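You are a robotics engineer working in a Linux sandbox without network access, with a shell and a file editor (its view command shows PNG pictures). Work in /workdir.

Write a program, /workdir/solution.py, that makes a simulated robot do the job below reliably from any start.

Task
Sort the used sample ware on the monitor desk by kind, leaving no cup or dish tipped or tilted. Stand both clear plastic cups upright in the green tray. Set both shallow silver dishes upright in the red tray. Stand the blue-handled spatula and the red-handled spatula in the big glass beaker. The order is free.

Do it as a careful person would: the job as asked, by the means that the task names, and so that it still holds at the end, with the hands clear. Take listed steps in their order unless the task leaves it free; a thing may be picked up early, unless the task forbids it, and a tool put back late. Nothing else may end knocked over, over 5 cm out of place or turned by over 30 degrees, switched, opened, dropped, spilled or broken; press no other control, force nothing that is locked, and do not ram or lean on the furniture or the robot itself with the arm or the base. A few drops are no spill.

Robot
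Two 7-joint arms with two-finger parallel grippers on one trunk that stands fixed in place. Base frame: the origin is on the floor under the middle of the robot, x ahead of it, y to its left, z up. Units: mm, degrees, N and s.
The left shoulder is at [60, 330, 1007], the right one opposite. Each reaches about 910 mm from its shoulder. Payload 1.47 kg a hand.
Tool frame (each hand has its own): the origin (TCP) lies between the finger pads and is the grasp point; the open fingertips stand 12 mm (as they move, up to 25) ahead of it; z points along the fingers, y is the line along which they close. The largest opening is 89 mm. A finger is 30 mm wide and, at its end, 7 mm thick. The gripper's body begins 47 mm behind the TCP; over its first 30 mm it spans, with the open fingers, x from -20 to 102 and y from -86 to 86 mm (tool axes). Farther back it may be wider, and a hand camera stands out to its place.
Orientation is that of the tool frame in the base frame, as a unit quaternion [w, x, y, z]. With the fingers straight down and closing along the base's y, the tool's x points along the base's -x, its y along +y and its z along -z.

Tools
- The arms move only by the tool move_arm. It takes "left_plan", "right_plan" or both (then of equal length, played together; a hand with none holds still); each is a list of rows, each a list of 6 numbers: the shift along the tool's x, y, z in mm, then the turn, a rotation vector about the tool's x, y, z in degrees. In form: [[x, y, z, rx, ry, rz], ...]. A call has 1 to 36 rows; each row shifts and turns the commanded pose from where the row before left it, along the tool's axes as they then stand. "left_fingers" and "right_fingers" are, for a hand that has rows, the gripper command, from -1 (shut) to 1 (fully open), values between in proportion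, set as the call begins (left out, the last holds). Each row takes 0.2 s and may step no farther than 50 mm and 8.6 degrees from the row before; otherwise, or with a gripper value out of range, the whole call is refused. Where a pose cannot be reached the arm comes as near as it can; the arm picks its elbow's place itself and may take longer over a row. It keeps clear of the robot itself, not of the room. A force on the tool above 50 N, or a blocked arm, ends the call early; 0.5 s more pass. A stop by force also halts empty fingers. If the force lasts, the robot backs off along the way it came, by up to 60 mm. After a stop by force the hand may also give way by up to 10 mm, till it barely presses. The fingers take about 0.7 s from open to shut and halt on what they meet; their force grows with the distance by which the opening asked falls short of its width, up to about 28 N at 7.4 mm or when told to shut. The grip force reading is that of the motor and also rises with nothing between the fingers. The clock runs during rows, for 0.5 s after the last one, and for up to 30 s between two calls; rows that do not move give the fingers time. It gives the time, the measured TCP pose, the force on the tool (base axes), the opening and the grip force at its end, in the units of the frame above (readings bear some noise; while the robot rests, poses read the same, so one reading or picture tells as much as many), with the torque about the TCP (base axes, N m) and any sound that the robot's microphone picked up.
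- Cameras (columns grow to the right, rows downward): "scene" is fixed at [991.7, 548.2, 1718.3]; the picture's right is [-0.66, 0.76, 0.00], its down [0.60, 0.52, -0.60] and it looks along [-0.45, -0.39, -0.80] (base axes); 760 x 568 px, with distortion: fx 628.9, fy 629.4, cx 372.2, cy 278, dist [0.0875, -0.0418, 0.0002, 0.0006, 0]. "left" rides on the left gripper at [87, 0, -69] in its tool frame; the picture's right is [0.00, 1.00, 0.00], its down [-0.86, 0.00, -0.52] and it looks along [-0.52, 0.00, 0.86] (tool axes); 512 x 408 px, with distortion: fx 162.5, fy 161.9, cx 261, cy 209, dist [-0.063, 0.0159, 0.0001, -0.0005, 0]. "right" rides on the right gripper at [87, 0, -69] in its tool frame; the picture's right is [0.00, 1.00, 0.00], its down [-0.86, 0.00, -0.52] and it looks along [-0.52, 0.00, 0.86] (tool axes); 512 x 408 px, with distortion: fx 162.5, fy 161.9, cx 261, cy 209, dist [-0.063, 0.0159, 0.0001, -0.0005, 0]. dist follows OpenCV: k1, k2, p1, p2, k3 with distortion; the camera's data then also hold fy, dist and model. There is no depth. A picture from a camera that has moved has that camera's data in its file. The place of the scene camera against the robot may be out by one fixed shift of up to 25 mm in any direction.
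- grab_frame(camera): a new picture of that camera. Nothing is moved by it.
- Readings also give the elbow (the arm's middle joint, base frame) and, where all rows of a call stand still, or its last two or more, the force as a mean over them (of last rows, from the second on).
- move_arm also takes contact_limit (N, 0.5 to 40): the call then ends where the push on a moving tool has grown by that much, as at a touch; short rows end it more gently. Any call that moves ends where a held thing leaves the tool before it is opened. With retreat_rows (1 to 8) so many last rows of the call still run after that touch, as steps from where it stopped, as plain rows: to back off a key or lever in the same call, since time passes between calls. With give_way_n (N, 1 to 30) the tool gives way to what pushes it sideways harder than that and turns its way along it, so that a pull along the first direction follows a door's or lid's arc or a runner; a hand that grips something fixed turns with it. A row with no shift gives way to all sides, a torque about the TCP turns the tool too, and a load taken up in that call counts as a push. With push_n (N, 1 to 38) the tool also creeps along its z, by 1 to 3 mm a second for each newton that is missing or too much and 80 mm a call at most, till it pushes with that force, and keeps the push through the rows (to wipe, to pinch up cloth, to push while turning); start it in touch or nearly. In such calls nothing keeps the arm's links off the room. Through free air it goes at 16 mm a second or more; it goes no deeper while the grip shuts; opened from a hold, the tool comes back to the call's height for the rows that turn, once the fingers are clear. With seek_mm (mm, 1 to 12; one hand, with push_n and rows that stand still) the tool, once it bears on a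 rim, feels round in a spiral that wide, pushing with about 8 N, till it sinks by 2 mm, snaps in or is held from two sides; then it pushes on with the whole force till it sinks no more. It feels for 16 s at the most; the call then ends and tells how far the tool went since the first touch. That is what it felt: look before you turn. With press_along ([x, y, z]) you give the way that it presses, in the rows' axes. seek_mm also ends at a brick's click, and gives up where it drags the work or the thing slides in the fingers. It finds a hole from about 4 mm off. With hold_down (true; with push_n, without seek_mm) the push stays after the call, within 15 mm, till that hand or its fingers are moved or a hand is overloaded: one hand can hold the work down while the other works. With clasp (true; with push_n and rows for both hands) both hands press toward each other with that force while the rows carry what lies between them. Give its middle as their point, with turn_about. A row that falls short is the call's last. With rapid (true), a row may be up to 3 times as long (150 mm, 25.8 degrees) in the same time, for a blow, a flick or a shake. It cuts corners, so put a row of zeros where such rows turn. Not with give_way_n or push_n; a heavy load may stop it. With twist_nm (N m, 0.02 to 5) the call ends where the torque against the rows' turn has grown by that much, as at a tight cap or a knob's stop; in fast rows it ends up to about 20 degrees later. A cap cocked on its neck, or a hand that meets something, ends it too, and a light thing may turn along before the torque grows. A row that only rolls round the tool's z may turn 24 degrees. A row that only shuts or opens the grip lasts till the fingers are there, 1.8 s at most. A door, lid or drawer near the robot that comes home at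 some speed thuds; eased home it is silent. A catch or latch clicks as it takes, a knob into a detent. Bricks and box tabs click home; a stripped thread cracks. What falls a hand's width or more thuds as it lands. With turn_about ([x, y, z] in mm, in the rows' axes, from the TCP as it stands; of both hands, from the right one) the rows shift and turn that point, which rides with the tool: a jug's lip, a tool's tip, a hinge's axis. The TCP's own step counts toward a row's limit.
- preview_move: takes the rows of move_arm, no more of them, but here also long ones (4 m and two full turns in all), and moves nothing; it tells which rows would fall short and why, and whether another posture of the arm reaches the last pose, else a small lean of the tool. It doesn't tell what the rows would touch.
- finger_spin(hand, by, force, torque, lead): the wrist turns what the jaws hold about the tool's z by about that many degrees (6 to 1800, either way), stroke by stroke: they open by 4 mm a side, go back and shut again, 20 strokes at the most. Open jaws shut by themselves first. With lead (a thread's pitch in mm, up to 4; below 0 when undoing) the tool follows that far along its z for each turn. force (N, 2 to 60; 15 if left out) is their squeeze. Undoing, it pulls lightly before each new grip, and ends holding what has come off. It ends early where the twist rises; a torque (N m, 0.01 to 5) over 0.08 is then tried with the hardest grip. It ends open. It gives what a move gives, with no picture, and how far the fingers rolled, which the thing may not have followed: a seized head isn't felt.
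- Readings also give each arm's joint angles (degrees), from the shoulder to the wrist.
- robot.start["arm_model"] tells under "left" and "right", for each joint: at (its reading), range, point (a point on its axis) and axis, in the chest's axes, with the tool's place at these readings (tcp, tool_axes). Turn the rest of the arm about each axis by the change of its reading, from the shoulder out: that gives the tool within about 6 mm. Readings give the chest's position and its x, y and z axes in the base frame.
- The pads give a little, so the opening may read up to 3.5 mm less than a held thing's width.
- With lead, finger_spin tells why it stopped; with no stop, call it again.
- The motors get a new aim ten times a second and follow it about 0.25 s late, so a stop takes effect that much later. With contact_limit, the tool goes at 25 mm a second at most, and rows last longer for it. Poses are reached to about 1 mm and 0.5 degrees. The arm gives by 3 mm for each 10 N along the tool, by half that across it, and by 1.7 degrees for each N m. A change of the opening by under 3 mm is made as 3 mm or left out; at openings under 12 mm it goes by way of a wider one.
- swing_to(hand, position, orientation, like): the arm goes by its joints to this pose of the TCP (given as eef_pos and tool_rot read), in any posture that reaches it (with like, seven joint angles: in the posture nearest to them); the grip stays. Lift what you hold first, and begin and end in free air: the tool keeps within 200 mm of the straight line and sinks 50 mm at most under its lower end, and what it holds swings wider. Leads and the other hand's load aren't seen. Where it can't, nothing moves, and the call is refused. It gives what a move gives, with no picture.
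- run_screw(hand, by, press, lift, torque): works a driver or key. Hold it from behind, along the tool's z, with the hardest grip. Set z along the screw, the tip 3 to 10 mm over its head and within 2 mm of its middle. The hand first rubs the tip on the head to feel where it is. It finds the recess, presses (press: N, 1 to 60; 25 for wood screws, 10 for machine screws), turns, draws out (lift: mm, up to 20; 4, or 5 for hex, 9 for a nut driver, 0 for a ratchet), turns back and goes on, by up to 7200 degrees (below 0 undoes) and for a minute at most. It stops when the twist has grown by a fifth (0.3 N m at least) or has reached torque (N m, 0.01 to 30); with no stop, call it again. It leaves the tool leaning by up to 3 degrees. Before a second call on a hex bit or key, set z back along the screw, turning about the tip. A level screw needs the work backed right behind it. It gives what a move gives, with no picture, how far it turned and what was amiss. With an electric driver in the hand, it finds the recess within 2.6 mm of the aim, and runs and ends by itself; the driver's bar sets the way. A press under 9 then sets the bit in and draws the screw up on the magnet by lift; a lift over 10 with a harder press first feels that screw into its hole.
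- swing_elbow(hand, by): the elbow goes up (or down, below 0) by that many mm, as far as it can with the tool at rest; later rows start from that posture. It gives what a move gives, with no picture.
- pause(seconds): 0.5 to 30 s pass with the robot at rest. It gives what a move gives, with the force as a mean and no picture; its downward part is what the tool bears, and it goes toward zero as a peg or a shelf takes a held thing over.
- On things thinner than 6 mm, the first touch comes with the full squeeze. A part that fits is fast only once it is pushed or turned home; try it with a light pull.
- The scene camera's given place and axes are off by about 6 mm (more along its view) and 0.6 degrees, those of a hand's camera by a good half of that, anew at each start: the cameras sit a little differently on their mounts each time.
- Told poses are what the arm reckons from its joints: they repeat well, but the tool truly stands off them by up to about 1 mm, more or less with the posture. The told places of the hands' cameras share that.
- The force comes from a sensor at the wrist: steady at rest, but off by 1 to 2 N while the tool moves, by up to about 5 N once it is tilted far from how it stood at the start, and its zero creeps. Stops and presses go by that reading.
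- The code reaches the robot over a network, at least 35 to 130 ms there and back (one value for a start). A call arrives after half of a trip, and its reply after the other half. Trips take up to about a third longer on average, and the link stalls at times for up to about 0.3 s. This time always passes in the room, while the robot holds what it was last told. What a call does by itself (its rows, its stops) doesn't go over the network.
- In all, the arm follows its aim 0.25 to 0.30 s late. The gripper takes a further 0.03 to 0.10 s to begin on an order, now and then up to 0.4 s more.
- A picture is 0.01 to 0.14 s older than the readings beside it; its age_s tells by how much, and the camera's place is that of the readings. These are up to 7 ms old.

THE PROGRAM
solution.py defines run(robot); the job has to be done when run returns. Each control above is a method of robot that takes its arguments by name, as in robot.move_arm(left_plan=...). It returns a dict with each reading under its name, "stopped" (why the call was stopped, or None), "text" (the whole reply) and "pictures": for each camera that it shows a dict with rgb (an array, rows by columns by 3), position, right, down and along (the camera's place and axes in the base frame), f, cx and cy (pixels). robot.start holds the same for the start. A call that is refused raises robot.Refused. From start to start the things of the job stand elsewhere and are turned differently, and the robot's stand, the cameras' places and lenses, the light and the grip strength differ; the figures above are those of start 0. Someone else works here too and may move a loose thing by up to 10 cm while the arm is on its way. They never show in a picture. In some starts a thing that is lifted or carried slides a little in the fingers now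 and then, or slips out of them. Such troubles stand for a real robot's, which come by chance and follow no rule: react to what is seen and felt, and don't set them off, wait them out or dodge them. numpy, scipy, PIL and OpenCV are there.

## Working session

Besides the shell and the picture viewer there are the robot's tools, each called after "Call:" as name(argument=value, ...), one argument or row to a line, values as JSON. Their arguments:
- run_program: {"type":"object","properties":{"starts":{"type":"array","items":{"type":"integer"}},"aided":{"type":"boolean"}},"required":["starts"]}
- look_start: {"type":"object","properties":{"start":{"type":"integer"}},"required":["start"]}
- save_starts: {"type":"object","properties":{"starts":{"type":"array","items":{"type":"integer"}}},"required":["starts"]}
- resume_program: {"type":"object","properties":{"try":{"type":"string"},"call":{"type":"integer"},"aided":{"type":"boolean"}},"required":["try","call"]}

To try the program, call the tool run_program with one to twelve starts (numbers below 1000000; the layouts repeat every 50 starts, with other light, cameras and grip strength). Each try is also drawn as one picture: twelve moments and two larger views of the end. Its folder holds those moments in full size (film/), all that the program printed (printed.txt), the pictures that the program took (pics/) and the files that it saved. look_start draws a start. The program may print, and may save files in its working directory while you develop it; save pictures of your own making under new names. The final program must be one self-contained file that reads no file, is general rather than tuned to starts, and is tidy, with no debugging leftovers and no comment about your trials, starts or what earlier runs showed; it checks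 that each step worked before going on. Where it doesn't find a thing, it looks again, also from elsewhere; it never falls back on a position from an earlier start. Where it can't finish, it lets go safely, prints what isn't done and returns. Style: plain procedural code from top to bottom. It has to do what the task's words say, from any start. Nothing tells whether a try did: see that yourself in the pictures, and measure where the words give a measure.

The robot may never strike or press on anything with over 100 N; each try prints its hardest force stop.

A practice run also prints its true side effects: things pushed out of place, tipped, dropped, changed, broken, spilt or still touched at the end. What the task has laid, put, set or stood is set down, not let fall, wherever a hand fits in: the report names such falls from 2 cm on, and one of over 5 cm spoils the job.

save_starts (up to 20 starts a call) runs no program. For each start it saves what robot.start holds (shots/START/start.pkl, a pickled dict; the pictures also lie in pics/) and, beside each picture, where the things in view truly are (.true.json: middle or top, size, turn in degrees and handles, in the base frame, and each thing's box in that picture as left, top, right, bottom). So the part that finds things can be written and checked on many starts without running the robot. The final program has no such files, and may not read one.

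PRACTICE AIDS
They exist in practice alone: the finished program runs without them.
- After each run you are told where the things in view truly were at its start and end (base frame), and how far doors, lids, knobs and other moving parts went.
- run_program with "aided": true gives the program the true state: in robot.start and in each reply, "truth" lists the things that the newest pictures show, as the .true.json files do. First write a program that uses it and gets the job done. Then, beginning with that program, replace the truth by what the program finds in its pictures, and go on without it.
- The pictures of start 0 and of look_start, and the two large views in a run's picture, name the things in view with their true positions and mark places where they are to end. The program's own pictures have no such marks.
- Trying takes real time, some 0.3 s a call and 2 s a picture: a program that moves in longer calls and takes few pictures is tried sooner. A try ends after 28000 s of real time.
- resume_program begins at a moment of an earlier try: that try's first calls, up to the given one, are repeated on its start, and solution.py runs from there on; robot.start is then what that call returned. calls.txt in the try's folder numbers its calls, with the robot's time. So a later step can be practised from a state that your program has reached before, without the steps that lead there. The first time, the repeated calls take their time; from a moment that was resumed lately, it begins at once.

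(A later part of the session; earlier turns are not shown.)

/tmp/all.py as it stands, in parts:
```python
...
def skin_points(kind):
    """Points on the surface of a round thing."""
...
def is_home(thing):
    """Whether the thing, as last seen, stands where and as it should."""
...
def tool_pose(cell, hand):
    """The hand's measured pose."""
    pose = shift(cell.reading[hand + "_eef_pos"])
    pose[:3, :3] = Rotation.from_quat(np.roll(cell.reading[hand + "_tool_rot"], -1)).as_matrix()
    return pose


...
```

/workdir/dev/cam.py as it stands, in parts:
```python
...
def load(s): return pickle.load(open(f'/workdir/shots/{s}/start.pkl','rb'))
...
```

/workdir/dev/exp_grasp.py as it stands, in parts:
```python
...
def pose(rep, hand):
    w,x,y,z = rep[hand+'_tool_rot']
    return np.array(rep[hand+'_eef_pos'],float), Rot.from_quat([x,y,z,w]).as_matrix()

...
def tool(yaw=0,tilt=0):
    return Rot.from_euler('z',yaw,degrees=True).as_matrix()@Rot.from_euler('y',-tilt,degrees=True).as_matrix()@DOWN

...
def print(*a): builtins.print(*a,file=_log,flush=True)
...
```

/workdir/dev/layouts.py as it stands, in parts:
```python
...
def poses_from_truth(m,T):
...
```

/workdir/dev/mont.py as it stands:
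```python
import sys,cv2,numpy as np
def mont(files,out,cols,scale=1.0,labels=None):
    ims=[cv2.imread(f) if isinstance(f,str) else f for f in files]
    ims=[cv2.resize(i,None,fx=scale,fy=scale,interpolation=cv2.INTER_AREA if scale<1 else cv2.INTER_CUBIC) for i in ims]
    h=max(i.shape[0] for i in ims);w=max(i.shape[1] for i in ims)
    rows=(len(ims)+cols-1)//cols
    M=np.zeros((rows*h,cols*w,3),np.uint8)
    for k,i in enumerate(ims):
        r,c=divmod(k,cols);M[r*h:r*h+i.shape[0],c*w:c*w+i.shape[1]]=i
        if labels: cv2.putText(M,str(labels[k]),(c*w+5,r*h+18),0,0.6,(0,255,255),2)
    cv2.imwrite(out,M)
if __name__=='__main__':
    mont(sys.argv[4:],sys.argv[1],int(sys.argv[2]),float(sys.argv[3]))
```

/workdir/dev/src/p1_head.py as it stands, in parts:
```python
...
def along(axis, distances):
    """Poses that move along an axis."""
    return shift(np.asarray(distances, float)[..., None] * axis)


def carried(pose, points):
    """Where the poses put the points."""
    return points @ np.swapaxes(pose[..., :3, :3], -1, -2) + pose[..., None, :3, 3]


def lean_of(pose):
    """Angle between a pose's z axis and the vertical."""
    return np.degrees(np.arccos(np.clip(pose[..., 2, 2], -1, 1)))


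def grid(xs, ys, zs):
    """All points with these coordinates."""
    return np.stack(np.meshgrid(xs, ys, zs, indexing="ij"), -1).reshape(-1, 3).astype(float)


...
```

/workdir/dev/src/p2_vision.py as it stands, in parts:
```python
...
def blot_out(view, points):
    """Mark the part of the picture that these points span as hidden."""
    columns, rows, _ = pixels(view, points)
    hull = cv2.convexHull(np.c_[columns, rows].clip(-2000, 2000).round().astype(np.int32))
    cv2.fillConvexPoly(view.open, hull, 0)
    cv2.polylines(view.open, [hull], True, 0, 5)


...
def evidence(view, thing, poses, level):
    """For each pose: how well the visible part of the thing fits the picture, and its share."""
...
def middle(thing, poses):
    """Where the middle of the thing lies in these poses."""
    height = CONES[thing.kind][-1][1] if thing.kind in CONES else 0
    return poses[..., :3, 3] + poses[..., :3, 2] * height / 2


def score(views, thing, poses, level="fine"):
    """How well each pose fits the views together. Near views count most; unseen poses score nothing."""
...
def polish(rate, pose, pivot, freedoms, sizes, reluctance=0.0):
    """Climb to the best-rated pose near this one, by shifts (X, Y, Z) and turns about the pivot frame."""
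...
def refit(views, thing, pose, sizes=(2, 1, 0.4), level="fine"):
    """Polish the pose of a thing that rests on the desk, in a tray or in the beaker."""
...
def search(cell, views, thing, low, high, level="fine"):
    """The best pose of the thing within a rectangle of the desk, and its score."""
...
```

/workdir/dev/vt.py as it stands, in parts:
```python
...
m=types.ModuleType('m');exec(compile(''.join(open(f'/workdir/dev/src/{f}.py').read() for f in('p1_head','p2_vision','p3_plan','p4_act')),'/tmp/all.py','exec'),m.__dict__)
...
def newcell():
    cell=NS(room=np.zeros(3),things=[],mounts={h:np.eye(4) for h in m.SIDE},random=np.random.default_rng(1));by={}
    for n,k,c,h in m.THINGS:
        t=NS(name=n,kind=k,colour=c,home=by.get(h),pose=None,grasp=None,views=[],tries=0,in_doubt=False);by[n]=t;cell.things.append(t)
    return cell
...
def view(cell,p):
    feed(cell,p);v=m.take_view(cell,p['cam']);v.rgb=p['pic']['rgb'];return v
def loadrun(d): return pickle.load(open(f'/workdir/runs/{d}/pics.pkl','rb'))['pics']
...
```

```bash
cd /workdir/dev; cat layouts.py; cat /tmp/t2.py; ls /tmp/cal*.pkl; ls /workdir/runs; sed -n 1,140p /workdir/runs/010_start3/log.txt | cut -c1-200
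```

```text
import sys,pickle,json,numpy as np
sys.path.insert(0,'/workdir/dev')
from cam import truth
def layout(s):
    T=truth(s)
    try:
        for p in pickle.load(open(f'/workdir/runs/005_start{s}/pics.pkl','rb')): T+= [t for t in p['truth'] if 'size' in t]
    except FileNotFoundError: pass
    return T
def poses_from_truth(m,T):
    "name -> list of poses"
    out={};room=None
    for t in T:
        if 'size' not in t: continue
        c=np.array(t.get('centre',t.get('top')),float);n=t['name']
        if n=='computer monitor': room=np.r_[c[:2]-[935,385],0];continue
        k={'sample cup':'short cup','tall sample cup':'tall cup','mixing beaker':'beaker','weighing dish':'dish','lab spatula':'spatula','passed tray':'green tray','rejected tray':'red tray'}.get(n)
        if not k: continue
        if 'tray' in k: P=m.shift([c[0],c[1],785])@m.turn(m.Z,t['yaw'])
        else:
            h=m.CONES[k][-1][1]
            if k=='spatula': P=m.shift(c)@m.turn(m.Z,t['yaw']+180)@m.turn(m.Y,90-t['tilt'])@m.along(m.Z,-75)
            else: P=m.shift(c)@m.turn(m.Z,t['yaw'] if t['tilt']>3 else 0)@m.turn(m.Y,t['tilt'])@m.along(m.Z,-h/2-0.4)
        if not any(np.linalg.norm(P[:3,3]-Q[:3,3])<4 for Q in out.get(k,[])): out.setdefault(k,[]).append(P)
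    return out,room
import sys; sys.path.insert(0,'/workdir/dev')
from vt import *
cal=pickle.load(open('/workdir/dev/calib.pkl','rb'))
for s in map(int,sys.argv[1:]):
    pics=loadrun(f'010_start{s}');cell=newcell();V=[view(cell,p) for p in pics[:8]];T=sum([p['truth'] for p in pics[:8]],[]);o=[];t0=time.time()
    m.find_room(cell,V);m.find_things(cell,V,'coarse');m.calibrate(cell,V);m.find_things(cell,V,'fine')
    for t in cell.things: o.append(f'{m.score(V,t,t.pose[None])[0]:.2f}/{err(t,T):.1f}' if t.pose is not None else 'None')
    _,room=poses_from_truth(m,T)
    print(s,cell.room[:2],room,*o,*[cell.mounts[h][:3,3]-cal.get((s,h),np.zeros(6))[:3] for h in m.SIDE],f'{time.time()-t0:.0f}s',flush=True)
    pickle.dump((cell.mounts,cell.room,[t.pose for t in cell.things]),open(f'/tmp/cal{s}.pkl','wb'))
/tmp/cal1.pkl
/tmp/cal10.pkl
/tmp/cal11.pkl
/tmp/cal12.pkl
/tmp/cal2.pkl
/tmp/cal3.pkl
/tmp/cal4.pkl
/tmp/cal5.pkl
/tmp/cal6.pkl
/tmp/cal7.pkl
/tmp/cal8.pkl
/tmp/cal9.pkl
003_start0
004_start0
005_start0
005_start1
005_start10
005_start11
005_start2
005_start3
005_start4
005_start5
005_start6
005_start7
005_start8
005_start9
006_start0
007_start0
008_start0
009_start0
010_start1
010_start10
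010_start11
010_start12
010_start2
010_start3
010_start4
010_start5
010_start6
010_start7
010_start8
010_start9
> survey 
 #1 t2 swin r [426, -326, 1130] [8, -21, -6, 111, -2, 90, -88] gap 88.8  
 #2 t4 swin r [340, -520, 1151] [-33, -24, -1, 110, 0, 94, -34] gap 88.8  
 #3 t6 swin l [436, 264, 1100] [21, -29, -11, 126, 0, 71, -83] gap 88.8  green(620,504,796 y-15 t0)
 #4 t8 swin l [470, 440, 1020] [-16, -27, -2, 143, 10, 41, -24] gap 88.8  
  #5 pic 0 left 
 #6 t11 swin l [542, 390, 1022] [-8, -7, 0, 119, 5, 56, 28] gap 88.8  
 #7 t12 swin l [600, 330, 1000] [-3, 12, 3, 96, -1, 71, 81] gap 88.8  
  #8 pic 1 left 
 #9 t16 swin l [560, 170, 1000] [7, 5, 7, 107, 9, 62, -59] gap 88.8  
  #10 pic 2 left 
 #11 t19 swin l [480, 40, 1020] [35, -10, 2, 128, -11, 39, 24] gap 88.8  
  #12 pic 3 left 
 #13 t21 swin l [500, 337, 1083] [1, -17, 1, 119, -5, 66, -5] gap 88.8  
 #14 t23 swin l [340, 519, 1150] [-32, -25, -1, 111, 0, 94, -34] gap 88.8  
 #15 t24 swin r [424, -486, 1080] [-24, -26, -1, 126, 5, 68, -29] gap 88.8  
 #16 t25 swin r [470, -440, 1020] [-16, -27, -2, 142, 10, 41, -24] gap 88.8  
  #17 pic 4 right 
 #18 t27 swin r [543, -391, 1022] [-9, -7, 0, 119, 5, 57, 28] gap 88.8  
 #19 t29 swin r [600, -329, 999] [-4, 13, 4, 96, -1, 72, 81] gap 88.8  
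  #20 pic 5 right 
 #21 t33 swin r [560, -170, 1000] [6, 5, 9, 107, 8, 62, -59] gap 88.8  
  #22 pic 6 right 
 #23 t36 swin r [480, -40, 1020] [34, -10, 3, 128, -11, 39, 24] gap 88.8  
  #24 pic 7 right 
< survey  green tray:[620. 504. 785.] red tray:[ 517. -292.  785.] beaker:[756.  187.  784.6] tall cup:[674.   53.  785.1] short cup:[662.  225.  784.6] first dish:[501.  177.  785.1] second dish:[ 71
< plan_pick tall cup True left cost 4.1 z [ 15.   -8.7 -98.5] x [ 85.3 -49.2  17.4] hover [24. 29. -0. 80.  1. 61. -7.] (6s)
> take tall cup
 #25 t43 swin r [500, -340, 1084] [0, -17, 2, 119, -5, 66, -6] gap 88.8  
 #26 t45 swin r [339, -520, 1149] [-32, -25, -1, 111, 0, 94, -34] gap 88.8  
 #27 t47 swin l [570, 369, 1088] [-8, 2, 4, 96, 0, 77, -20] gap 88.8  
 #28 t49 swin l [658, 64, 967] [24, 29, 0, 81, 1, 60, -7] gap 88.8  
 #29 t51 move l [658, 62, 966]  gap 69.9  
 #30 t52 move l [658, 63, 967]  gap 69.9  
  #31 pic 8 left 
 #32 t53 move l [666, 57, 902]  gap 69.9  
  #33 pic 9 left 
 #34 t54 move l [668, 57, 900]  gap 69.9  
 #35 t57 move l [674, 52, 858]  gap 69.9  
 #36 t59 move l [674, 52, 858]  gap 37.3  
< take tall cup True (0s)
> put left tall cup True
 #37 t60 move l [674, 52, 896]  gap 37.3  tall(673,53,865 y-166 t0)
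  #38 pic 10 left 
 > carry left tall cup True
  #39 t65 move l [563, 366, 896] [1, 6, -7, 124, 11, 42, -44] gap 37.3  tall(562,366,866 y-166 t0)
   #40 pic 11 left 
  #41 t67 move l [580, 505, 897]  gap 37.3  tall(579,505,866 y-166 t0)
   #42 pic 12 left 
 < carry left tall cup True [580.  505.4 788. ] (1s)
 > set_down left tall cup
  #43 t68 move l [579, 504, 896]  gap 37.3  
  #44 t71 move l [581, 505, 861] [-10, 18, -11, 114, 17, 43, -63] gap 37.3 STOP 11 (left hand): the force on the tool changed by as much as was asked; F[0.3, 0.5, 0.3] tall(580,505,831 y-166 t0)
 < set_down left tall cup True (0s)
 #45 t73 move l [581, 505, 861]  gap 60.5  
 #46 t74 move l [563, 516, 969]  gap 60.5  
  #47 pic 13 left 
< put left tall cup True home=True (1s)
< plan_pick short cup True left cost 4.7 z [ 17.4   0.  -98.5] x [98.5  0.  17.4] hover [ 11.  17.   0. 100.  -2.  53.  12.] (5s)
> take short cup
 #48 t82 swin l [642, 225, 952] [11, 17, 0, 100, -2, 53, 12] gap 60.5  
 #49 t83 move l [642, 225, 952]  gap 78.3  
 #50 t84 move l [644, 225, 954]  gap 78.3  
  #51 pic 14 left 
 #52 t85 move l [654, 225, 888]  gap 78.3  
  #53 pic 15 left 
 #54 t86 move l [655, 225, 886]  gap 78.3  
 #55 t89 move l [661, 224, 845]  gap 78.3  
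 #56 t90 move l [661, 224, 845]  gap 44.8  
< take short cup True (0s)
> put left short cup True
 #57 t92 move l [662, 224, 883]  gap 44.8  cup(663,224,859 y-133 t0)
  #58 pic 16 left 
 > carry left short cup True
  #59 t95 move l [659, 382, 883]  gap 44.8  cup(660,382,859 y-133 t0)
   #60 pic 17 left 
  #61 t97 move l [657, 501, 884]  gap 44.8  cup(658,501,860 y-132 t0)
   #62 pic 18 left 
 < carry left short cup True [657.6 501.2 788. ] (1s)
 > set_down left short cup
  #63 t98 move l [657, 501, 884]  gap 44.8  
  #64 t101 move l [657, 501, 848] [-14, 30, -3, 99, 7, 42, -22] gap 44.8 STOP 11 (left hand): the force on the tool changed by as much as was asked; F[0.2, 0.5, 0.0] cup(658,501,824 y-133 t0)
 < set_down left short cup True (0s)
 #65 t102 move l [657, 501, 848]  gap 68.0  
 #66 t104 move l [637, 501, 957]  gap 68.0  
  #67 pic 19 left 
< put left short cup True home=True (1s)
< plan_pick first dish True right cost 9.2 z [ -8.9  33.  -94. ] x [96.6 25.9  0. ] hover [38. 28. -1. 91. 23. 56. 10.] (6s)
> take first dish
 #68 t112 swin l [340, 520, 1150] [-32, -25, -2, 110, 0, 94, -33] gap 68.0  
 #69 t114 swin r [558, -276, 1062] [-3, 2, 4, 101, 11, 75, -12] gap 88.8  
 #70 t117 swin r [524, 92, 918] [36, 27, 1, 91, 22, 56, 10] gap 88.8  
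 #71 t119 move r [523, 94, 918]  gap 21.6  
 #72 t120 move r [524, 94, 918]  gap 21.6  
  #73 pic 20 right 
 #74 t121 move r [517, 115, 856]  gap 21.6  
  #75 pic 21 right 
 #76 t122 move r [518, 116, 855]  gap 21.6  
 #77 t125 move r [513, 131, 815]  gap 21.6  
 #78 t126 move r [513, 130, 815]  gap 6.8  dish(503,175,793 y4 t1)
< take first dish True (0s)
> put right first dish True
 #79 t127 move r [514, 130, 852]  gap 6.8  dish(503,175,830 y4 t1)
  #80 pic 22 right 
 > carry right first dish True
  #81 t133 move r [517, -171, 854] [16, 12, -4, 122, 27, 50, -22] gap 6.8  dish(506,-126,832 y4 t0)
   #82 pic 23 right 
  #83 t135 move r [518, -292, 853]  gap 6.8  dish(507,-247,831 y4 t1)
   #84 pic 24 right 
 < carry right first dish True [ 505.1 -244.8  788. ] (1s)
 > set_down right first dish
  #85 t136 move r [518, -292, 853]  gap 6.8  
  #86 t139 move r [518, -290, 818] [9, 16, -12, 124, 29, 50, -38] gap 6.8 STOP 11 (right hand): the force on the tool changed by as much as was asked F[-0.4, 0.0, 0.2] dish(506,-245,796 y5 t1)
 < set_down right first dish True (0s)
 #87 t141 move r [518, -290, 818]  gap 14.9  
 #88 t142 move r [527, -328, 922]  gap 14.9  
  #89 pic 25 right 
< put right first dish True home=True (1s)
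< plan_pick second dish True right cost 18.0 z [  8.9  33.  -94. ] x [ 96.6 -25.9   0. ] hover [ 5. 30. -1. 87. 23. 58.  8.] (3s)
> take second dish
 #90 t147 swin r [688, -212, 918] [5, 30, -1, 87, 23, 58, 8] gap 14.9  
 #91 t148 move r [688, -213, 918]  gap 21.9  
 #92 t149 move r [688, -214, 918]  gap 21.9  
  #93 pic 26 right 
 #94 t150 move r [694, -191, 857]  gap 21.9  
  #95 pic 27 right 
 #96 t151 move r [693, -191, 854]  gap 21.9  
 #97 t154 move r [698, -176, 815]  gap 21.9 STOP 9 (right hand): the force on the tool changed by as much as was asked; F[-0.3, 0.1, 0.3] 
 #98 t156 move r [698, -176, 815]  gap 5.1  dish(710,-132,793 y-90 t0)
< take second dish True (0s)
> put right second dish True
 #99 t157 move r [698, -176, 853]  gap 5.1  dish(710,-132,831 y-90 t0)
  #100 pic 28 right 
 > carry right second dish True
  #101 t161 move r [644, -263, 852] [-4, 43, 9, 74, 7, 79, -52] gap 5.1  dish(607,-235,830 y-22 t0)
   #102 pic 29 right 
  #103 t165 move r [543, -313, 852] [-8, 25, 16, 103, -15, 73, -106] gap 5.1  dish(502,-337,831 y45 t0)
   #104 pic 30 right 
 < carry right second dish True [ 502.9 -338.9  788. ] (1s)
 > set_down right second dish
```

```bash
mkdir -p /tmp/w; cat > /tmp/t3.py <<'EOF'
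import sys; sys.path.insert(0,'/workdir/dev')
from vt import *
from numpy.linalg import norm,inv
rows=[]
for s in map(int,sys.argv[2:]):
    pics=loadrun(f'010_start{s}');cell=newcell()
    cell.mounts,cell.room,poses=pickle.load(open(f'/tmp/cal{s}.pkl','rb'))
    for t,p in zip(cell.things,poses): t.pose=p
    for i,p in enumerate(pics[8:],8):
        P,_=poses_from_truth(m,p['truth']);v=view(cell,p);tool=m.tool_pose(cell,p['cam'])
        held=None
        # sync with truth
        for kind in set(t.name if t.kind=='tray' else t.kind for t in cell.things):
            L=list(P.get(kind,[]));T=[t for t in cell.things if (t.name if t.kind=='tray' else t.kind)==kind]
            pairs=sorted([(norm(t.pose[:3,3]-q[:3,3]),a,b) for a,t in enumerate(T) for b,q in enumerate(L)])
            ui=set();uj=set()
            for d,a,b in pairs:
                if a in ui or b in uj: continue
                ui.add(a);uj.add(b);T[a].pose=L[b]
        for t in cell.things:
            if t.home and norm(m.middle(t,t.pose)-tool[:3,3])<70 and m.carried(t.pose,m.skin_points(t.kind))[:,2].min()>803: held=t
        if held: m.blot_out(v,m.carried(held.pose,m.skin_points(held.kind)))
        for t in cell.things:
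            if t is held: continue
            d=norm(m.middle(t,t.pose)-v.camera[:3,3]);sh=m.evidence(v,t,t.pose[None],'fine')[1][0]
            if sh<0.3 or d>450: continue
            q,r=m.refit([v],t,t.pose)
            e=m.middle(t,q)-m.middle(t,t.pose)
            rows.append(dict(s=s,i=i,name=t.name,kind=t.kind,d=d,sh=sh,r=r,e=e,tag=p['tag'],home=bool(t.home and m.is_home(t)),held=bool(held),ang=np.degrees(np.arccos(min(1,q[:3,2]@t.pose[:3,2])))))
pickle.dump(rows,open(sys.argv[1],'wb'))
EOF
export OMP_NUM_THREADS=1 OPENBLAS_NUM_THREADS=1; cd /tmp/w
(python /tmp/t3.py /tmp/w/a.pkl 1 2 3 4 5 6 & python /tmp/t3.py /tmp/w/b.pkl 7 8 9 10 11 12; wait)
cat > /tmp/t4.py <<'EOF'
import pickle,numpy as np
np.set_printoptions(suppress=True,precision=2,linewidth=200)
R=pickle.load(open('/tmp/w/a.pkl','rb'))+pickle.load(open('/tmp/w/b.pkl','rb'))
for kind in ('tray','beaker','tall cup','short cup','dish','spatula'):
  for home in (False,True):
    for lo,hi in ((0,200),(200,300),(300,420)):
        S=[r for r in R if r['kind']==kind and r['home']==home and lo<r['d']<=hi and r['sh']>=0.5]
        if not S: continue
        sc=np.array([r['r'] for r in S]);e=np.array([np.linalg.norm(r['e'][:2]) for r in S])
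        print(f'{kind:10s} home={home:d} {lo}-{hi} n={len(S):3d} score',np.percentile(sc,[0,5,25,50,100]),'err',np.percentile(e,[50,90,100]))
EOF
python /tmp/t4.py
```

```text
tray       home=0 0-200 n= 25 score [0.54 0.57 0.62 0.67 0.77] err [2.43 3.54 4.33]
tray       home=0 200-300 n=137 score [0.34 0.51 0.67 0.74 0.89] err [2.26 3.84 6.72]
tray       home=0 300-420 n=143 score [0.4  0.47 0.57 0.68 0.94] err [2.09 4.54 8.6 ]
beaker     home=0 0-200 n= 20 score [0.35 0.39 0.48 0.51 0.67] err [1.25 4.15 5.  ]
beaker     home=0 200-300 n=117 score [0.29 0.34 0.46 0.51 0.74] err [1.72 4.12 9.68]
beaker     home=0 300-420 n= 66 score [0.36 0.39 0.45 0.48 0.71] err [1.46 3.04 4.24]
tall cup   home=0 0-200 n= 12 score [0.58 0.58 0.66 0.68 0.77] err [1.08 2.99 3.84]
tall cup   home=0 200-300 n= 12 score [0.59 0.6  0.66 0.71 0.89] err [0.96 1.95 3.12]
tall cup   home=1 0-200 n= 21 score [0.45 0.46 0.5  0.52 0.74] err [1.89 3.79 6.63]
tall cup   home=1 200-300 n= 68 score [0.34 0.39 0.49 0.54 0.79] err [2.02 3.4  5.41]
tall cup   home=1 300-420 n= 50 score [0.34 0.37 0.46 0.54 0.64] err [ 2.04  4.68 10.63]
short cup  home=0 0-200 n= 30 score [-0.04 -0.03  0.02  0.42  0.75] err [2.5  5.43 6.46]
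short cup  home=0 200-300 n= 57 score [-0.01  0.01  0.07  0.62  0.91] err [1.72 4.96 8.88]
short cup  home=0 300-420 n= 38 score [-0.06 -0.03  0.02  0.05  0.75] err [ 4.73  8.26 10.63]
short cup  home=1 200-300 n= 27 score [0.31 0.36 0.43 0.48 0.71] err [2.09 4.47 6.66]
short cup  home=1 300-420 n= 34 score [0.18 0.32 0.44 0.5  0.65] err [ 2.18  5.78 10.22]
dish       home=0 0-200 n= 33 score [0.41 0.5  0.6  0.63 0.73] err [1.46 2.67 4.62]
dish       home=0 200-300 n= 89 score [0.48 0.53 0.62 0.66 0.78] err [1.46 2.6  4.47]
dish       home=0 300-420 n= 55 score [0.42 0.47 0.55 0.61 0.78] err [1.52 3.3  4.83]
dish       home=1 0-200 n= 15 score [0.45 0.45 0.48 0.52 0.81] err [2.56 3.8  5.25]
dish       home=1 200-300 n= 71 score [0.38 0.47 0.51 0.56 0.75] err [2.09 3.28 5.99]
dish       home=1 300-420 n= 82 score [0.35 0.47 0.52 0.56 0.7 ] err [2.6  5.01 6.71]
spatula    home=0 0-200 n= 62 score [0.34 0.47 0.57 0.62 0.71] err [1.87 3.43 7.21]
spatula    home=0 200-300 n=185 score [0.31 0.47 0.57 0.61 0.74] err [1.84 3.44 5.64]
spatula    home=0 300-420 n=107 score [0.18 0.39 0.53 0.58 0.72] err [2.   3.97 6.84]
spatula    home=1 0-200 n= 12 score [0.03 0.1  0.28 0.55 0.66] err [2.42 5.   5.1 ]
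spatula    home=1 200-300 n= 82 score [0.08 0.19 0.51 0.59 0.75] err [2.69 4.68 7.07]
spatula    home=1 300-420 n=111 score [0.08 0.14 0.35 0.48 0.72] err [3.42 6.32 8.52]
```

```bash
cat > /tmp/w/prep.py <<'EOF'
import sys; sys.path.insert(0,'/workdir/dev')
from vt import *
from numpy.linalg import norm,inv
import copy
def synced(s,run='010'):
    "yield (i,p,view,cell with true poses,held)"
    pics=loadrun(f'{run}_start{s}');cell=newcell()
    cell.mounts,cell.room,poses=pickle.load(open(f'/tmp/cal{s}.pkl','rb'))
    for t,p in zip(cell.things,poses): t.pose=p
    for i,p in enumerate(pics):
        P,_=poses_from_truth(m,p['truth']);v=view(cell,p);tool=m.tool_pose(cell,p['cam']);held=None;fresh=set()
        for kind in set(t.name if t.kind=='tray' else t.kind for t in cell.things):
            L=list(P.get(kind,[]));T=[t for t in cell.things if (t.name if t.kind=='tray' else t.kind)==kind]
            pairs=sorted([(norm(t.pose[:3,3]-q[:3,3]),a,b) for a,t in enumerate(T) for b,q in enumerate(L)])
            ui=set();uj=set()
            for d,a,b in pairs:
                if a in ui or b in uj: continue
                ui.add(a);uj.add(b);T[a].pose=L[b];fresh.add(T[a].name)
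        for t in cell.things:
            if t.home and norm(m.middle(t,t.pose)-tool[:3,3])<75 and m.carried(t.pose,m.skin_points(t.kind))[:,2].min()>803: held=t
        yield i,p,v,cell,held,fresh
EOF
cat > /tmp/t5.py <<'EOF'
import sys; sys.path.insert(0,'/tmp/w')
from prep import *
from scipy.optimize import minimize
out={}
for s in map(int,sys.argv[1:]):
    items={'left':[],'right':[]}
    for i,p,v,cell,held,fresh in synced(s):
        if held: m.blot_out(v,m.carried(held.pose,m.skin_points(held.kind)))
        for t in cell.things:
            if t is held or t.name not in fresh or (t.kind=='spatula' and m.lean_of(t.pose)<60) or ('cup' in t.kind and m.lean_of(t.pose)>10): continue
            d=norm(m.middle(t,t.pose)-v.camera[:3,3]);sh=m.evidence(v,t,t.pose[None],'fine')[1][0]
            if sh>0.6 and d<400: items[v.hand].append((v,copy.copy(t),d))
    for h,I in items.items():
        def rate(mounts,level):
            return sum(m.score([v],t,v.camera@inv(v.told@mounts)@t.pose,level) for v,t,d in I)/len(I)
        M=cell.mounts[h];piv=m.along(m.Z,250)
        for level,size in(('coarse',1.5),('fine',1),('fine',.5),('fine',.25)):
            for fr,pv in((np.eye(6)[:3],np.eye(4)),(np.eye(6)[3:]*0.3,piv),(np.eye(6)[:3],np.eye(4))):
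                M,r=m.polish(lambda a:rate(a,level),M,pv,fr,(size,))
        E={}
        for nm,MM in(('self',cell.mounts[h]),('true',M)):
            e=[]
            for v,t,d in I:
                v.camera=v.told@MM
                if d<260: e.append(norm((m.middle(t,m.refit([v],t,t.pose)[0])-m.middle(t,t.pose))[:2]))
            E[nm]=np.percentile(e,[50,90,100])
        from scipy.spatial.transform import Rotation as R
        print(s,h,len(I),'self',cell.mounts[h][:3,3],'true',M[:3,3],np.round(R.from_matrix(M[:3,:3]).as_rotvec(degrees=True),2).tolist(),f'{r:.2f}',E,flush=True)
        out[s,h]=M
pickle.dump(out,open(f'/tmp/w/true{sys.argv[1]}.pkl','wb'))
EOF
export OMP_NUM_THREADS=1 OPENBLAS_NUM_THREADS=1; cd /tmp/w
(python /tmp/t5.py 1 2 3 4 5 6 & python /tmp/t5.py 7 8 9 10 11 12; wait)
```

```text
7 left 89 self [ 9.   1.2 -3. ] true [ 5.4  1.5 -0.8] [0.07, 0.6, -0.37] 0.58 {'self': array([2.9, 4.8, 6.6]), 'true': array([1. , 3.3, 5. ])}
1 left 58 self [-1.8 -4.8  0.8] true [-2.5 -2.6  2.7] [0.38, 0.23, -0.22] 0.63 {'self': array([1.4, 2.6, 4. ]), 'true': array([1. , 1.7, 3.2])}
7 right 53 self [-2.5  2.2  3. ] true [-4.   2.7  3.8] [0.22, 0.22, 0.0] 0.57 {'self': array([1.5, 3.5, 6.8]), 'true': array([1.4, 3.5, 5.4])}
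1 right 55 self [1.  3.5 3. ] true [0.9 2.2 4. ] [-0.08, -0.15, 0.07] 0.57 {'self': array([1.5, 3. , 4. ]), 'true': array([1.4, 3.2, 4.5])}
8 left 69 self [ 5.5  0.2 -7.8] true [ 3.   0.5 -7. ] [-0.0, 0.45, 0.07] 0.55 {'self': array([1.8, 3.7, 4.5]), 'true': array([1.5, 3.1, 5. ])}
8 right 34 self [-1.   0.8  2. ] true [-0.3  1.8  4.5] [0.08, -0.22, 0.08] 0.59 {'self': array([2.1, 2.8, 3.1]), 'true': array([1.1, 1.7, 2.8])}
2 left 92 self [ 0.   4.5 -1.8] true [-0.5  4.6 -1.3] [-0.15, -0.0, -0.3] 0.57 {'self': array([1.7, 2.9, 4.1]), 'true': array([1.2, 2.3, 3.5])}
2 right 59 self [ 1.8 -0.8 -1.2] true [ 1.4 -1.3  0. ] [-0.07, -0.15, -0.15] 0.59 {'self': array([1.4, 2.5, 2.6]), 'true': array([0.6, 2.7, 3.2])}
9 left 71 self [ 1.8  0.5 -4. ] true [ 2.8 -0.2 -4.2] [-0.15, -0.3, 0.37] 0.60 {'self': array([1.1, 2. , 3. ]), 'true': array([0.6, 1.6, 2.4])}
9 right 67 self [ 2.   1.8 -1.8] true [2.8 2.7 0.8] [0.23, -0.3, -0.15] 0.54 {'self': array([1.6, 3.3, 4.4]), 'true': array([1.8, 3.3, 5.4])}
3 left 90 self [ 2.5  2.  -6.2] true [ 4.1  1.8 -6. ] [-0.15, -0.08, -0.15] 0.55 {'self': array([1.5, 2.6, 3.5]), 'true': array([0.9, 2.8, 3.4])}
3 right 40 self [ 4.5 -0.2 -2.8] true [ 1.3 -1.7 -3. ] [-0.45, 0.37, 0.22] 0.60 {'self': array([1.9, 3.4, 5.2]), 'true': array([1.1, 3. , 4.6])}
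10 left 85 self [ 3.5 -0.2  1. ] true [-0.2  0.3  4.7] [0.07, 0.45, 0.0] 0.57 {'self': array([3. , 4.4, 5.5]), 'true': array([1. , 1.7, 2.4])}
10 right 41 self [-1.   3.2  3.8] true [-2.7  1.8  4. ] [-0.23, 0.23, -0.6] 0.59 {'self': array([2.4, 3.6, 4.6]), 'true': array([1.2, 2.3, 2.9])}
4 left 68 self [-2.2  2.5 -2.5] true [-2.  -0.5 -1. ] [-0.45, 0.0, -0.07] 0.55 {'self': array([2. , 3.4, 4.4]), 'true': array([1.4, 2.5, 5.6])}
4 right 46 self [ 0.5 -2.   1.2] true [-0.4 -3.8  1.8] [-0.08, 0.15, -0.3] 0.59 {'self': array([2. , 3.3, 5.6]), 'true': array([1.4, 2.9, 4.6])}
11 left 88 self [-2.5 -5.   5.8] true [-2.1 -4.   5.7] [0.23, -0.15, -0.07] 0.55 {'self': array([0.8, 1.7, 2.6]), 'true': array([1. , 2.2, 3. ])}
11 right 57 self [-1.   0.8 -4. ] true [-0.8  2.3 -3.7] [0.3, -0.15, 0.0] 0.57 {'self': array([1.6, 3. , 3.6]), 'true': array([1.6, 2.9, 3.8])}
5 left 78 self [-0.5 -1.   6. ] true [-0.5 -1.5  7. ] [-0.22, -0.0, -0.08] 0.60 {'self': array([1.5, 2.8, 4.2]), 'true': array([1.2, 2.7, 4.2])}
5 right 47 self [-1.  -0.2  1.5] true [-2.1  0.5  1. ] [-0.0, 0.08, 0.15] 0.60 {'self': array([2. , 3.5, 4.8]), 'true': array([1.6, 2.5, 3.1])}
12 left 58 self [ 5.   1.8 -0.8] true [4.4 1.7 1. ] [-0.08, 0.15, -0.15] 0.64 {'self': array([1.4, 2. , 2.6]), 'true': array([0.8, 2.1, 2.9])}
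12 right 51 self [ 1.8  0.  -3.5] true [ 1.  -3.1 -2. ] [-0.52, 0.0, 0.15] 0.58 {'self': array([2.4, 3.4, 3.9]), 'true': array([1.4, 2.7, 3.1])}
6 left 170 self [ 0.   3.  -2.2] true [-1.2  2.3 -2. ] [-0.15, 0.23, -0.08] 0.56 {'self': array([1.9, 2.8, 7.2]), 'true': array([1.4, 2.5, 6.3])}
6 right 76 self [ 0.8 -1.5 -7.2] true [ 0.1 -4.4 -7. ] [-0.6, -0.08, 0.15] 0.59 {'self': array([1.5, 2.7, 3. ]), 'true': array([1.3, 3.4, 7.8])}
```

```bash
cat > /tmp/t6.py <<'EOF'
import sys; sys.path.insert(0,'/tmp/w')
from prep import *
rows=[];rng=np.random.default_rng(0)
for s in map(int,sys.argv[2:]):
    for i,p,v,cell,held,fresh in synced(s):
        if i<8 or (s==6 and i>14) or rng.random()<0.6: continue
        if held: m.blot_out(v,m.carried(held.pose,m.skin_points(held.kind)))
        for t in cell.things:
            if t is held: continue
            c=m.middle(t,t.pose);d=norm(c-v.camera[:3,3]);sh=m.evidence(v,t,t.pose[None],'fine')[1][0]
            if sh<0.5 or d>420: continue
            t0=time.time();q,r=m.search(cell,[v],t,c-125,c+125);dt=time.time()-t0
            e=norm(m.middle(t,q)-c) if q is not None else 999
            # false match: blot out the thing itself
            keep=v.open.copy()
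            m.blot_out(v,m.carried(t.pose,m.skin_points(t.kind) if t.kind!='tray' else m.grid([-100,100],[-70,70],[0,22])))
            q2,r2=m.search(cell,[v],t,c-125,c+125);v.open=keep
            rows.append(dict(s=s,i=i,name=t.name,kind=t.kind,d=d,r=r,e=e,r2=r2,q2=q2,dt=dt,home=bool(t.home and m.is_home(t))))
pickle.dump(rows,open(sys.argv[1],'wb'))
EOF
export OMP_NUM_THREADS=1 OPENBLAS_NUM_THREADS=1; cd /tmp/w
time (python /tmp/t6.py /tmp/w/a.pkl 1 2 3 4 5 6 & python /tmp/t6.py /tmp/w/b.pkl 7 8 9 10 11 12; wait)
cat > /tmp/t7.py <<'EOF'
import pickle,numpy as np
np.set_printoptions(suppress=True,precision=2,linewidth=200)
R=pickle.load(open('/tmp/w/a.pkl','rb'))+pickle.load(open('/tmp/w/b.pkl','rb'))
for kind in ('tray','beaker','tall cup','short cup','dish','spatula'):
  for home in (False,True):
        S=[r for r in R if r['kind']==kind and r['home']==home]
        if not S: continue
        g=lambda k:np.array([r[k] for r in S])
        print(f'{kind:10s} home={home:d} n={len(S):3d} found',(g('e')<10).sum(),'score',np.percentile(g('r'),[0,5,25,50]),'false',np.percentile(g('r2'),[50,90,97,100]),'dt',np.percentile(g('dt'),[50,100]))
for r in R:
    if r['r2']>0.42 or r['e']>10: print(r['s'],r['i'],r['name'],r['home'],f"d{r['d']:.0f} r{r['r']:.2f} e{r['e']:.0f} false {r['r2']:.2f}",None if r['q2'] is None else (r['q2'][:3,3].round(),r['q2'][2,2].round(2)))
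EOF
python /tmp/t7.py
```

```text
tray       home=0 n=111 found 92 score [0.07 0.21 0.49 0.64] false [0.03 0.09 0.2  0.32] dt [0.19 0.46]
beaker     home=0 n= 76 found 76 score [0.3  0.36 0.44 0.52] false [0.21 0.3  0.35 0.36] dt [0.07 0.23]
tall cup   home=0 n= 10 found 10 score [0.58 0.58 0.68 0.7 ] false [0.44 0.48 0.5  0.51] dt [0.05 0.08]
tall cup   home=1 n= 45 found 37 score [0.43 0.45 0.48 0.54] false [0.42 0.51 0.54 0.55] dt [0.07 3.35]
short cup  home=0 n= 28 found 28 score [0.43 0.52 0.58 0.66] false [0.37 0.47 0.5  0.5 ] dt [0.06 2.04]
short cup  home=1 n= 33 found 28 score [0.39 0.43 0.46 0.49] false [0.42 0.52 0.53 0.54] dt [1.01 3.76]
dish       home=0 n= 75 found 75 score [0.4  0.5  0.6  0.64] false [0.33 0.38 0.4  0.43] dt [0.08 0.22]
dish       home=1 n= 57 found 57 score [0.36 0.48 0.54 0.58] false [0.26 0.31 0.32 0.37] dt [0.07 0.14]
spatula    home=0 n=132 found 127 score [0.06 0.48 0.56 0.61] false [0.01 0.11 0.27 0.38] dt [0.16 0.39]
spatula    home=1 n= 67 found 48 score [0.28 0.42 0.55 0.61] false [0.06 0.13 0.16 0.25] dt [0.15 0.4 ]
1 8 tall cup False d227 r0.74 e1 false 0.45 (array([681., 110., 801.]), np.float64(0.05))
1 8 short cup False d262 r0.80 e1 false 0.46 (array([698., 111., 804.]), np.float64(0.07))
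1 13 tall cup True d226 r0.54 e1 false 0.53 (array([638., 376., 804.]), np.float64(0.05))
1 24 red tray False d159 r0.47 e48 false 0.01 (array([ 568., -536.,  785.]), np.float64(1.0))
1 31 red tray False d254 r0.18 e94 false 0.00 None
1 32 red tray False d269 r0.39 e42 false 0.00 None
1 38 red spatula False d254 r0.57 e87 false 0.04 (array([740.,  -9., 789.]), np.float64(0.97))
1 41 blue spatula True d215 r0.62 e10 false 0.06 (array([753.,  10., 791.]), np.float64(0.95))
1 45 tall cup True d253 r0.60 e2 false 0.43 (array([646., 301., 804.]), np.float64(0.05))
1 46 short cup True d415 r0.47 e57 false 0.38 (array([776., 355., 807.]), np.float64(0.07))
2 11 second dish False d344 r0.63 e1 false 0.43 (array([503., 194., 785.]), np.float64(1.0))
2 11 blue spatula False d383 r0.53 e88 false 0.03 (array([535., -50., 791.]), np.float64(0.0))
2 13 tall cup True d232 r0.57 e2 false 0.45 (array([645., 451., 804.]), np.float64(0.05))
2 31 red tray False d224 r0.28 e99 false 0.01 (array([ 494., -249.,  785.]), np.float64(1.0))
2 40 blue spatula True d267 r0.59 e11 false 0.00 None
2 41 blue spatula True d190 r0.55 e12 false 0.00 None
2 54 blue spatula True d307 r0.46 e11 false 0.01 (array([771.,  60., 791.]), np.float64(0.0))
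2 55 blue spatula True d370 r0.54 e10 false 0.10 (array([775.,  21., 790.]), np.float64(0.89))
3 9 tall cup False d176 r0.68 e2 false 0.45 (array([640., 181., 801.]), np.float64(0.05))
3 10 short cup False d279 r0.53 e3 false 0.49 (array([650., 214., 804.]), np.float64(0.07))
3 19 tall cup True d253 r0.43 e114 false 0.43 (array([647., 553., 804.]), np.float64(0.05))
3 28 red spatula False d387 r0.59 e86 false 0.00 None
3 30 red tray False d151 r0.38 e83 false 0.04 (array([ 455., -285.,  785.]), np.float64(1.0))
3 34 red tray False d319 r0.46 e16 false 0.02 (array([ 534., -291.,  785.]), np.float64(1.0))
3 44 tall cup True d309 r0.58 e1 false 0.48 (array([622., 556., 804.]), np.float64(0.05))
3 44 short cup True d339 r0.64 e2 false 0.47 (array([584., 465., 807.]), np.float64(0.07))
3 49 red tray False d326 r0.22 e89 false 0.01 (array([ 542., -297.,  785.]), np.float64(1.0))
4 13 tall cup True d230 r0.53 e1 false 0.44 (array([627., 452., 804.]), np.float64(0.05))
4 15 short cup False d167 r0.43 e3 false 0.50 (array([586.,  73., 785.]), np.float64(1.0))
4 17 blue spatula False d418 r0.53 e86 false 0.07 (array([576.,   8., 791.]), np.float64(0.0))
4 31 red tray False d220 r0.25 e98 false 0.00 None
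4 35 tall cup True d356 r0.48 e116 false 0.49 (array([636., 311., 801.]), np.float64(0.05))
4 35 short cup True d401 r0.39 e51 false 0.40 (array([569., 385., 807.]), np.float64(0.07))
4 39 red tray False d385 r0.32 e36 false 0.01 (array([ 682., -433.,  785.]), np.float64(1.0))
4 44 tall cup True d314 r0.49 e1 false 0.50 (array([664., 385., 804.]), np.float64(0.05))
4 44 short cup True d301 r0.59 e2 false 0.53 (array([547., 402., 807.]), np.float64(0.07))
4 44 red spatula True d414 r0.58 e12 false 0.04 (array([734., 203., 792.]), np.float64(0.87))
4 47 blue spatula True d408 r0.63 e10 false 0.07 (array([746., 269., 792.]), np.float64(0.82))
4 48 red tray False d361 r0.47 e13 false 0.00 None
5 21 short cup True d304 r0.50 e2 false 0.45 (array([503., 432., 807.]), np.float64(0.07))
5 33 red tray False d189 r0.35 e22 false 0.07 (array([ 482., -460.,  785.]), np.float64(1.0))
5 44 tall cup True d329 r0.43 e149 false 0.42 (array([677., 494., 801.]), np.float64(0.05))
5 44 short cup True d301 r0.49 e3 false 0.46 (array([503., 430., 807.]), np.float64(0.07))
5 48 tall cup True d246 r0.48 e51 false 0.53 (array([621., 515., 804.]), np.float64(0.05))
5 48 short cup True d247 r0.47 e2 false 0.54 (array([534., 421., 807.]), np.float64(0.07))
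7 13 tall cup True d233 r0.62 e2 false 0.49 (array([560., 417., 804.]), np.float64(0.05))
7 14 short cup False d225 r0.58 e2 false 0.46 (array([599., 154., 804.]), np.float64(0.07))
7 15 short cup False d168 r0.57 e2 false 0.49 (array([618., 182., 785.]), np.float64(1.0))
7 18 tall cup True d140 r0.66 e2 false 0.54 (array([588., 386., 788.]), np.float64(1.0))
7 20 tall cup True d342 r0.60 e3 false 0.43 (array([558., 371., 804.]), np.float64(0.05))
7 22 tall cup True d286 r0.51 e80 false 0.51 (array([532., 332., 788.]), np.float64(1.0))
7 22 short cup True d301 r0.56 e9 false 0.51 (array([481., 453., 804.]), np.float64(0.07))
7 37 tall cup True d245 r0.45 e65 false 0.41 (array([574., 301., 804.]), np.float64(0.05))
7 41 tall cup True d263 r0.53 e3 false 0.55 (array([601., 412., 804.]), np.float64(0.05))
7 45 short cup True d275 r0.60 e4 false 0.45 (array([471., 382., 807.]), np.float64(0.07))
7 46 blue spatula True d364 r0.47 e102 false 0.15 (array([719., 372., 791.]), np.float64(0.97))
8 9 tall cup False d178 r0.59 e1 false 0.48 (array([565., 208., 801.]), np.float64(0.05))
8 13 tall cup True d236 r0.48 e1 false 0.43 (array([550., 448., 785.]), np.float64(1.0))
8 21 tall cup True d252 r0.51 e1 false 0.44 (array([548., 515., 804.]), np.float64(0.05))
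8 21 short cup True d230 r0.53 e1 false 0.48 (array([538., 530., 807.]), np.float64(0.07))
8 50 red spatula True d413 r0.42 e13 false 0.02 (array([764., 255., 791.]), np.float64(0.91))
8 51 red spatula True d313 r0.64 e10 false 0.00 None
8 55 red tray False d289 r0.28 e91 false 0.00 None
9 8 tall cup False d233 r0.71 e1 false 0.45 (array([543., -50., 801.]), np.float64(0.05))
9 8 short cup False d267 r0.72 e1 false 0.44 (array([547., -65., 804.]), np.float64(0.07))
9 9 tall cup False d176 r0.76 e1 false 0.51 (array([579., -47., 801.]), np.float64(0.05))
9 13 tall cup True d232 r0.55 e0 false 0.46 (array([547., 420., 804.]), np.float64(0.05))
9 32 red tray False d266 r0.16 e104 false 0.02 (array([ 400., -355.,  785.]), np.float64(1.0))
9 36 short cup True d345 r0.46 e3 false 0.45 (array([698., 435., 804.]), np.float64(0.07))
9 40 red tray False d369 r0.18 e92 false 0.01 (array([ 410., -417.,  785.]), np.float64(1.0))
9 46 short cup True d392 r0.45 e41 false 0.42 (array([544., 402., 807.]), np.float64(0.07))
9 51 red spatula True d345 r0.36 e80 false 0.07 (array([479., 209., 790.]), np.float64(1.0))
9 51 blue spatula True d359 r0.62 e11 false 0.01 (array([465., 184., 791.]), np.float64(0.0))
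10 15 short cup False d164 r0.51 e3 false 0.43 (array([581.,  48., 785.]), np.float64(1.0))
10 19 tall cup True d245 r0.47 e117 false 0.47 (array([691., 395., 804.]), np.float64(0.05))
10 19 short cup True d222 r0.49 e3 false 0.45 (array([626., 429., 807.]), np.float64(0.07))
10 37 tall cup True d296 r0.48 e43 false 0.48 (array([600., 436., 804.]), np.float64(0.05))
10 37 short cup True d373 r0.44 e123 false 0.44 (array([756., 370., 804.]), np.float64(0.07))
10 37 blue spatula True d206 r0.54 e33 false 0.00 None
10 38 red tray False d389 r0.44 e14 false 0.00 None
10 41 blue spatula True d251 r0.64 e10 false 0.16 (array([773., 436., 791.]), np.float64(0.0))
10 44 short cup True d323 r0.59 e3 false 0.52 (array([622., 357., 788.]), np.float64(1.0))
10 44 red spatula True d399 r0.65 e10 false 0.07 (array([672., 176., 791.]), np.float64(0.83))
10 46 red spatula True d272 r0.64 e10 false 0.09 (array([706., 212., 790.]), np.float64(1.0))
10 47 red spatula True d360 r0.64 e10 false 0.25 (array([676., 188., 793.]), np.float64(0.94))
10 48 red tray False d353 r0.17 e92 false 0.00 None
10 49 red tray False d285 r0.07 e117 false 0.00 None
11 9 tall cup False d166 r0.68 e1 false 0.44 (array([641., -11., 801.]), np.float64(0.05))
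11 13 short cup False d251 r0.73 e1 false 0.43 (array([753., 239., 804.]), np.float64(0.07))
11 20 short cup True d380 r0.60 e1 false 0.50 (array([478., 302., 807.]), np.float64(0.07))
11 44 tall cup True d311 r0.55 e1 false 0.48 (array([600., 294., 804.]), np.float64(0.05))
11 44 blue spatula True d353 r0.61 e11 false 0.00 None
11 45 tall cup True d256 r0.57 e1 false 0.43 (array([553., 270., 804.]), np.float64(0.05))
11 45 short cup True d267 r0.52 e2 false 0.43 (array([488., 365., 807.]), np.float64(0.07))
11 46 short cup True d378 r0.46 e2 false 0.44 (array([612., 322., 807.]), np.float64(0.07))
11 50 red tray False d391 r0.34 e42 false 0.01 (array([ 657., -334.,  785.]), np.float64(1.0))
12 19 short cup True d224 r0.48 e187 false 0.35 (array([550., 470., 788.]), np.float64(1.0))
12 27 red spatula False d149 r0.06 e47 false 0.00 None
12 31 red tray False d241 r0.19 e90 false 0.09 (array([ 536., -310.,  785.]), np.float64(1.0))
12 44 tall cup True d309 r0.63 e2 false 0.47 (array([575., 497., 804.]), np.float64(0.05))
12 44 short cup True d299 r0.68 e2 false 0.53 (array([563., 471., 807.]), np.float64(0.07))
12 44 red spatula True d397 r0.66 e10 false 0.10 (array([690., 197., 792.]), np.float64(0.82))
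real	3m52.587s
user	7m28.737s
sys	0m7.079s
```

```bash
cat > /tmp/t8.py <<'EOF'
import sys; sys.path.insert(0,'/tmp/w')
from prep import *
want=[(3,19),(5,48),(10,19),(7,18),(4,15),(12,19)]
ims=[]
for s,j in want:
    for i,p,v,cell,held,fresh in synced(s):
        if i==j:
            ims.append(cv2.resize(p['pic']['rgb'][:,:,::-1],None,fx=1.5,fy=1.5,interpolation=cv2.INTER_CUBIC));break
cv2.imwrite('/workdir/dev/z.png',np.vstack([np.hstack(ims[:2]),np.hstack(ims[2:4]),np.hstack(ims[4:])]))
EOF
python /tmp/t8.py
```

```text
(no output)
```

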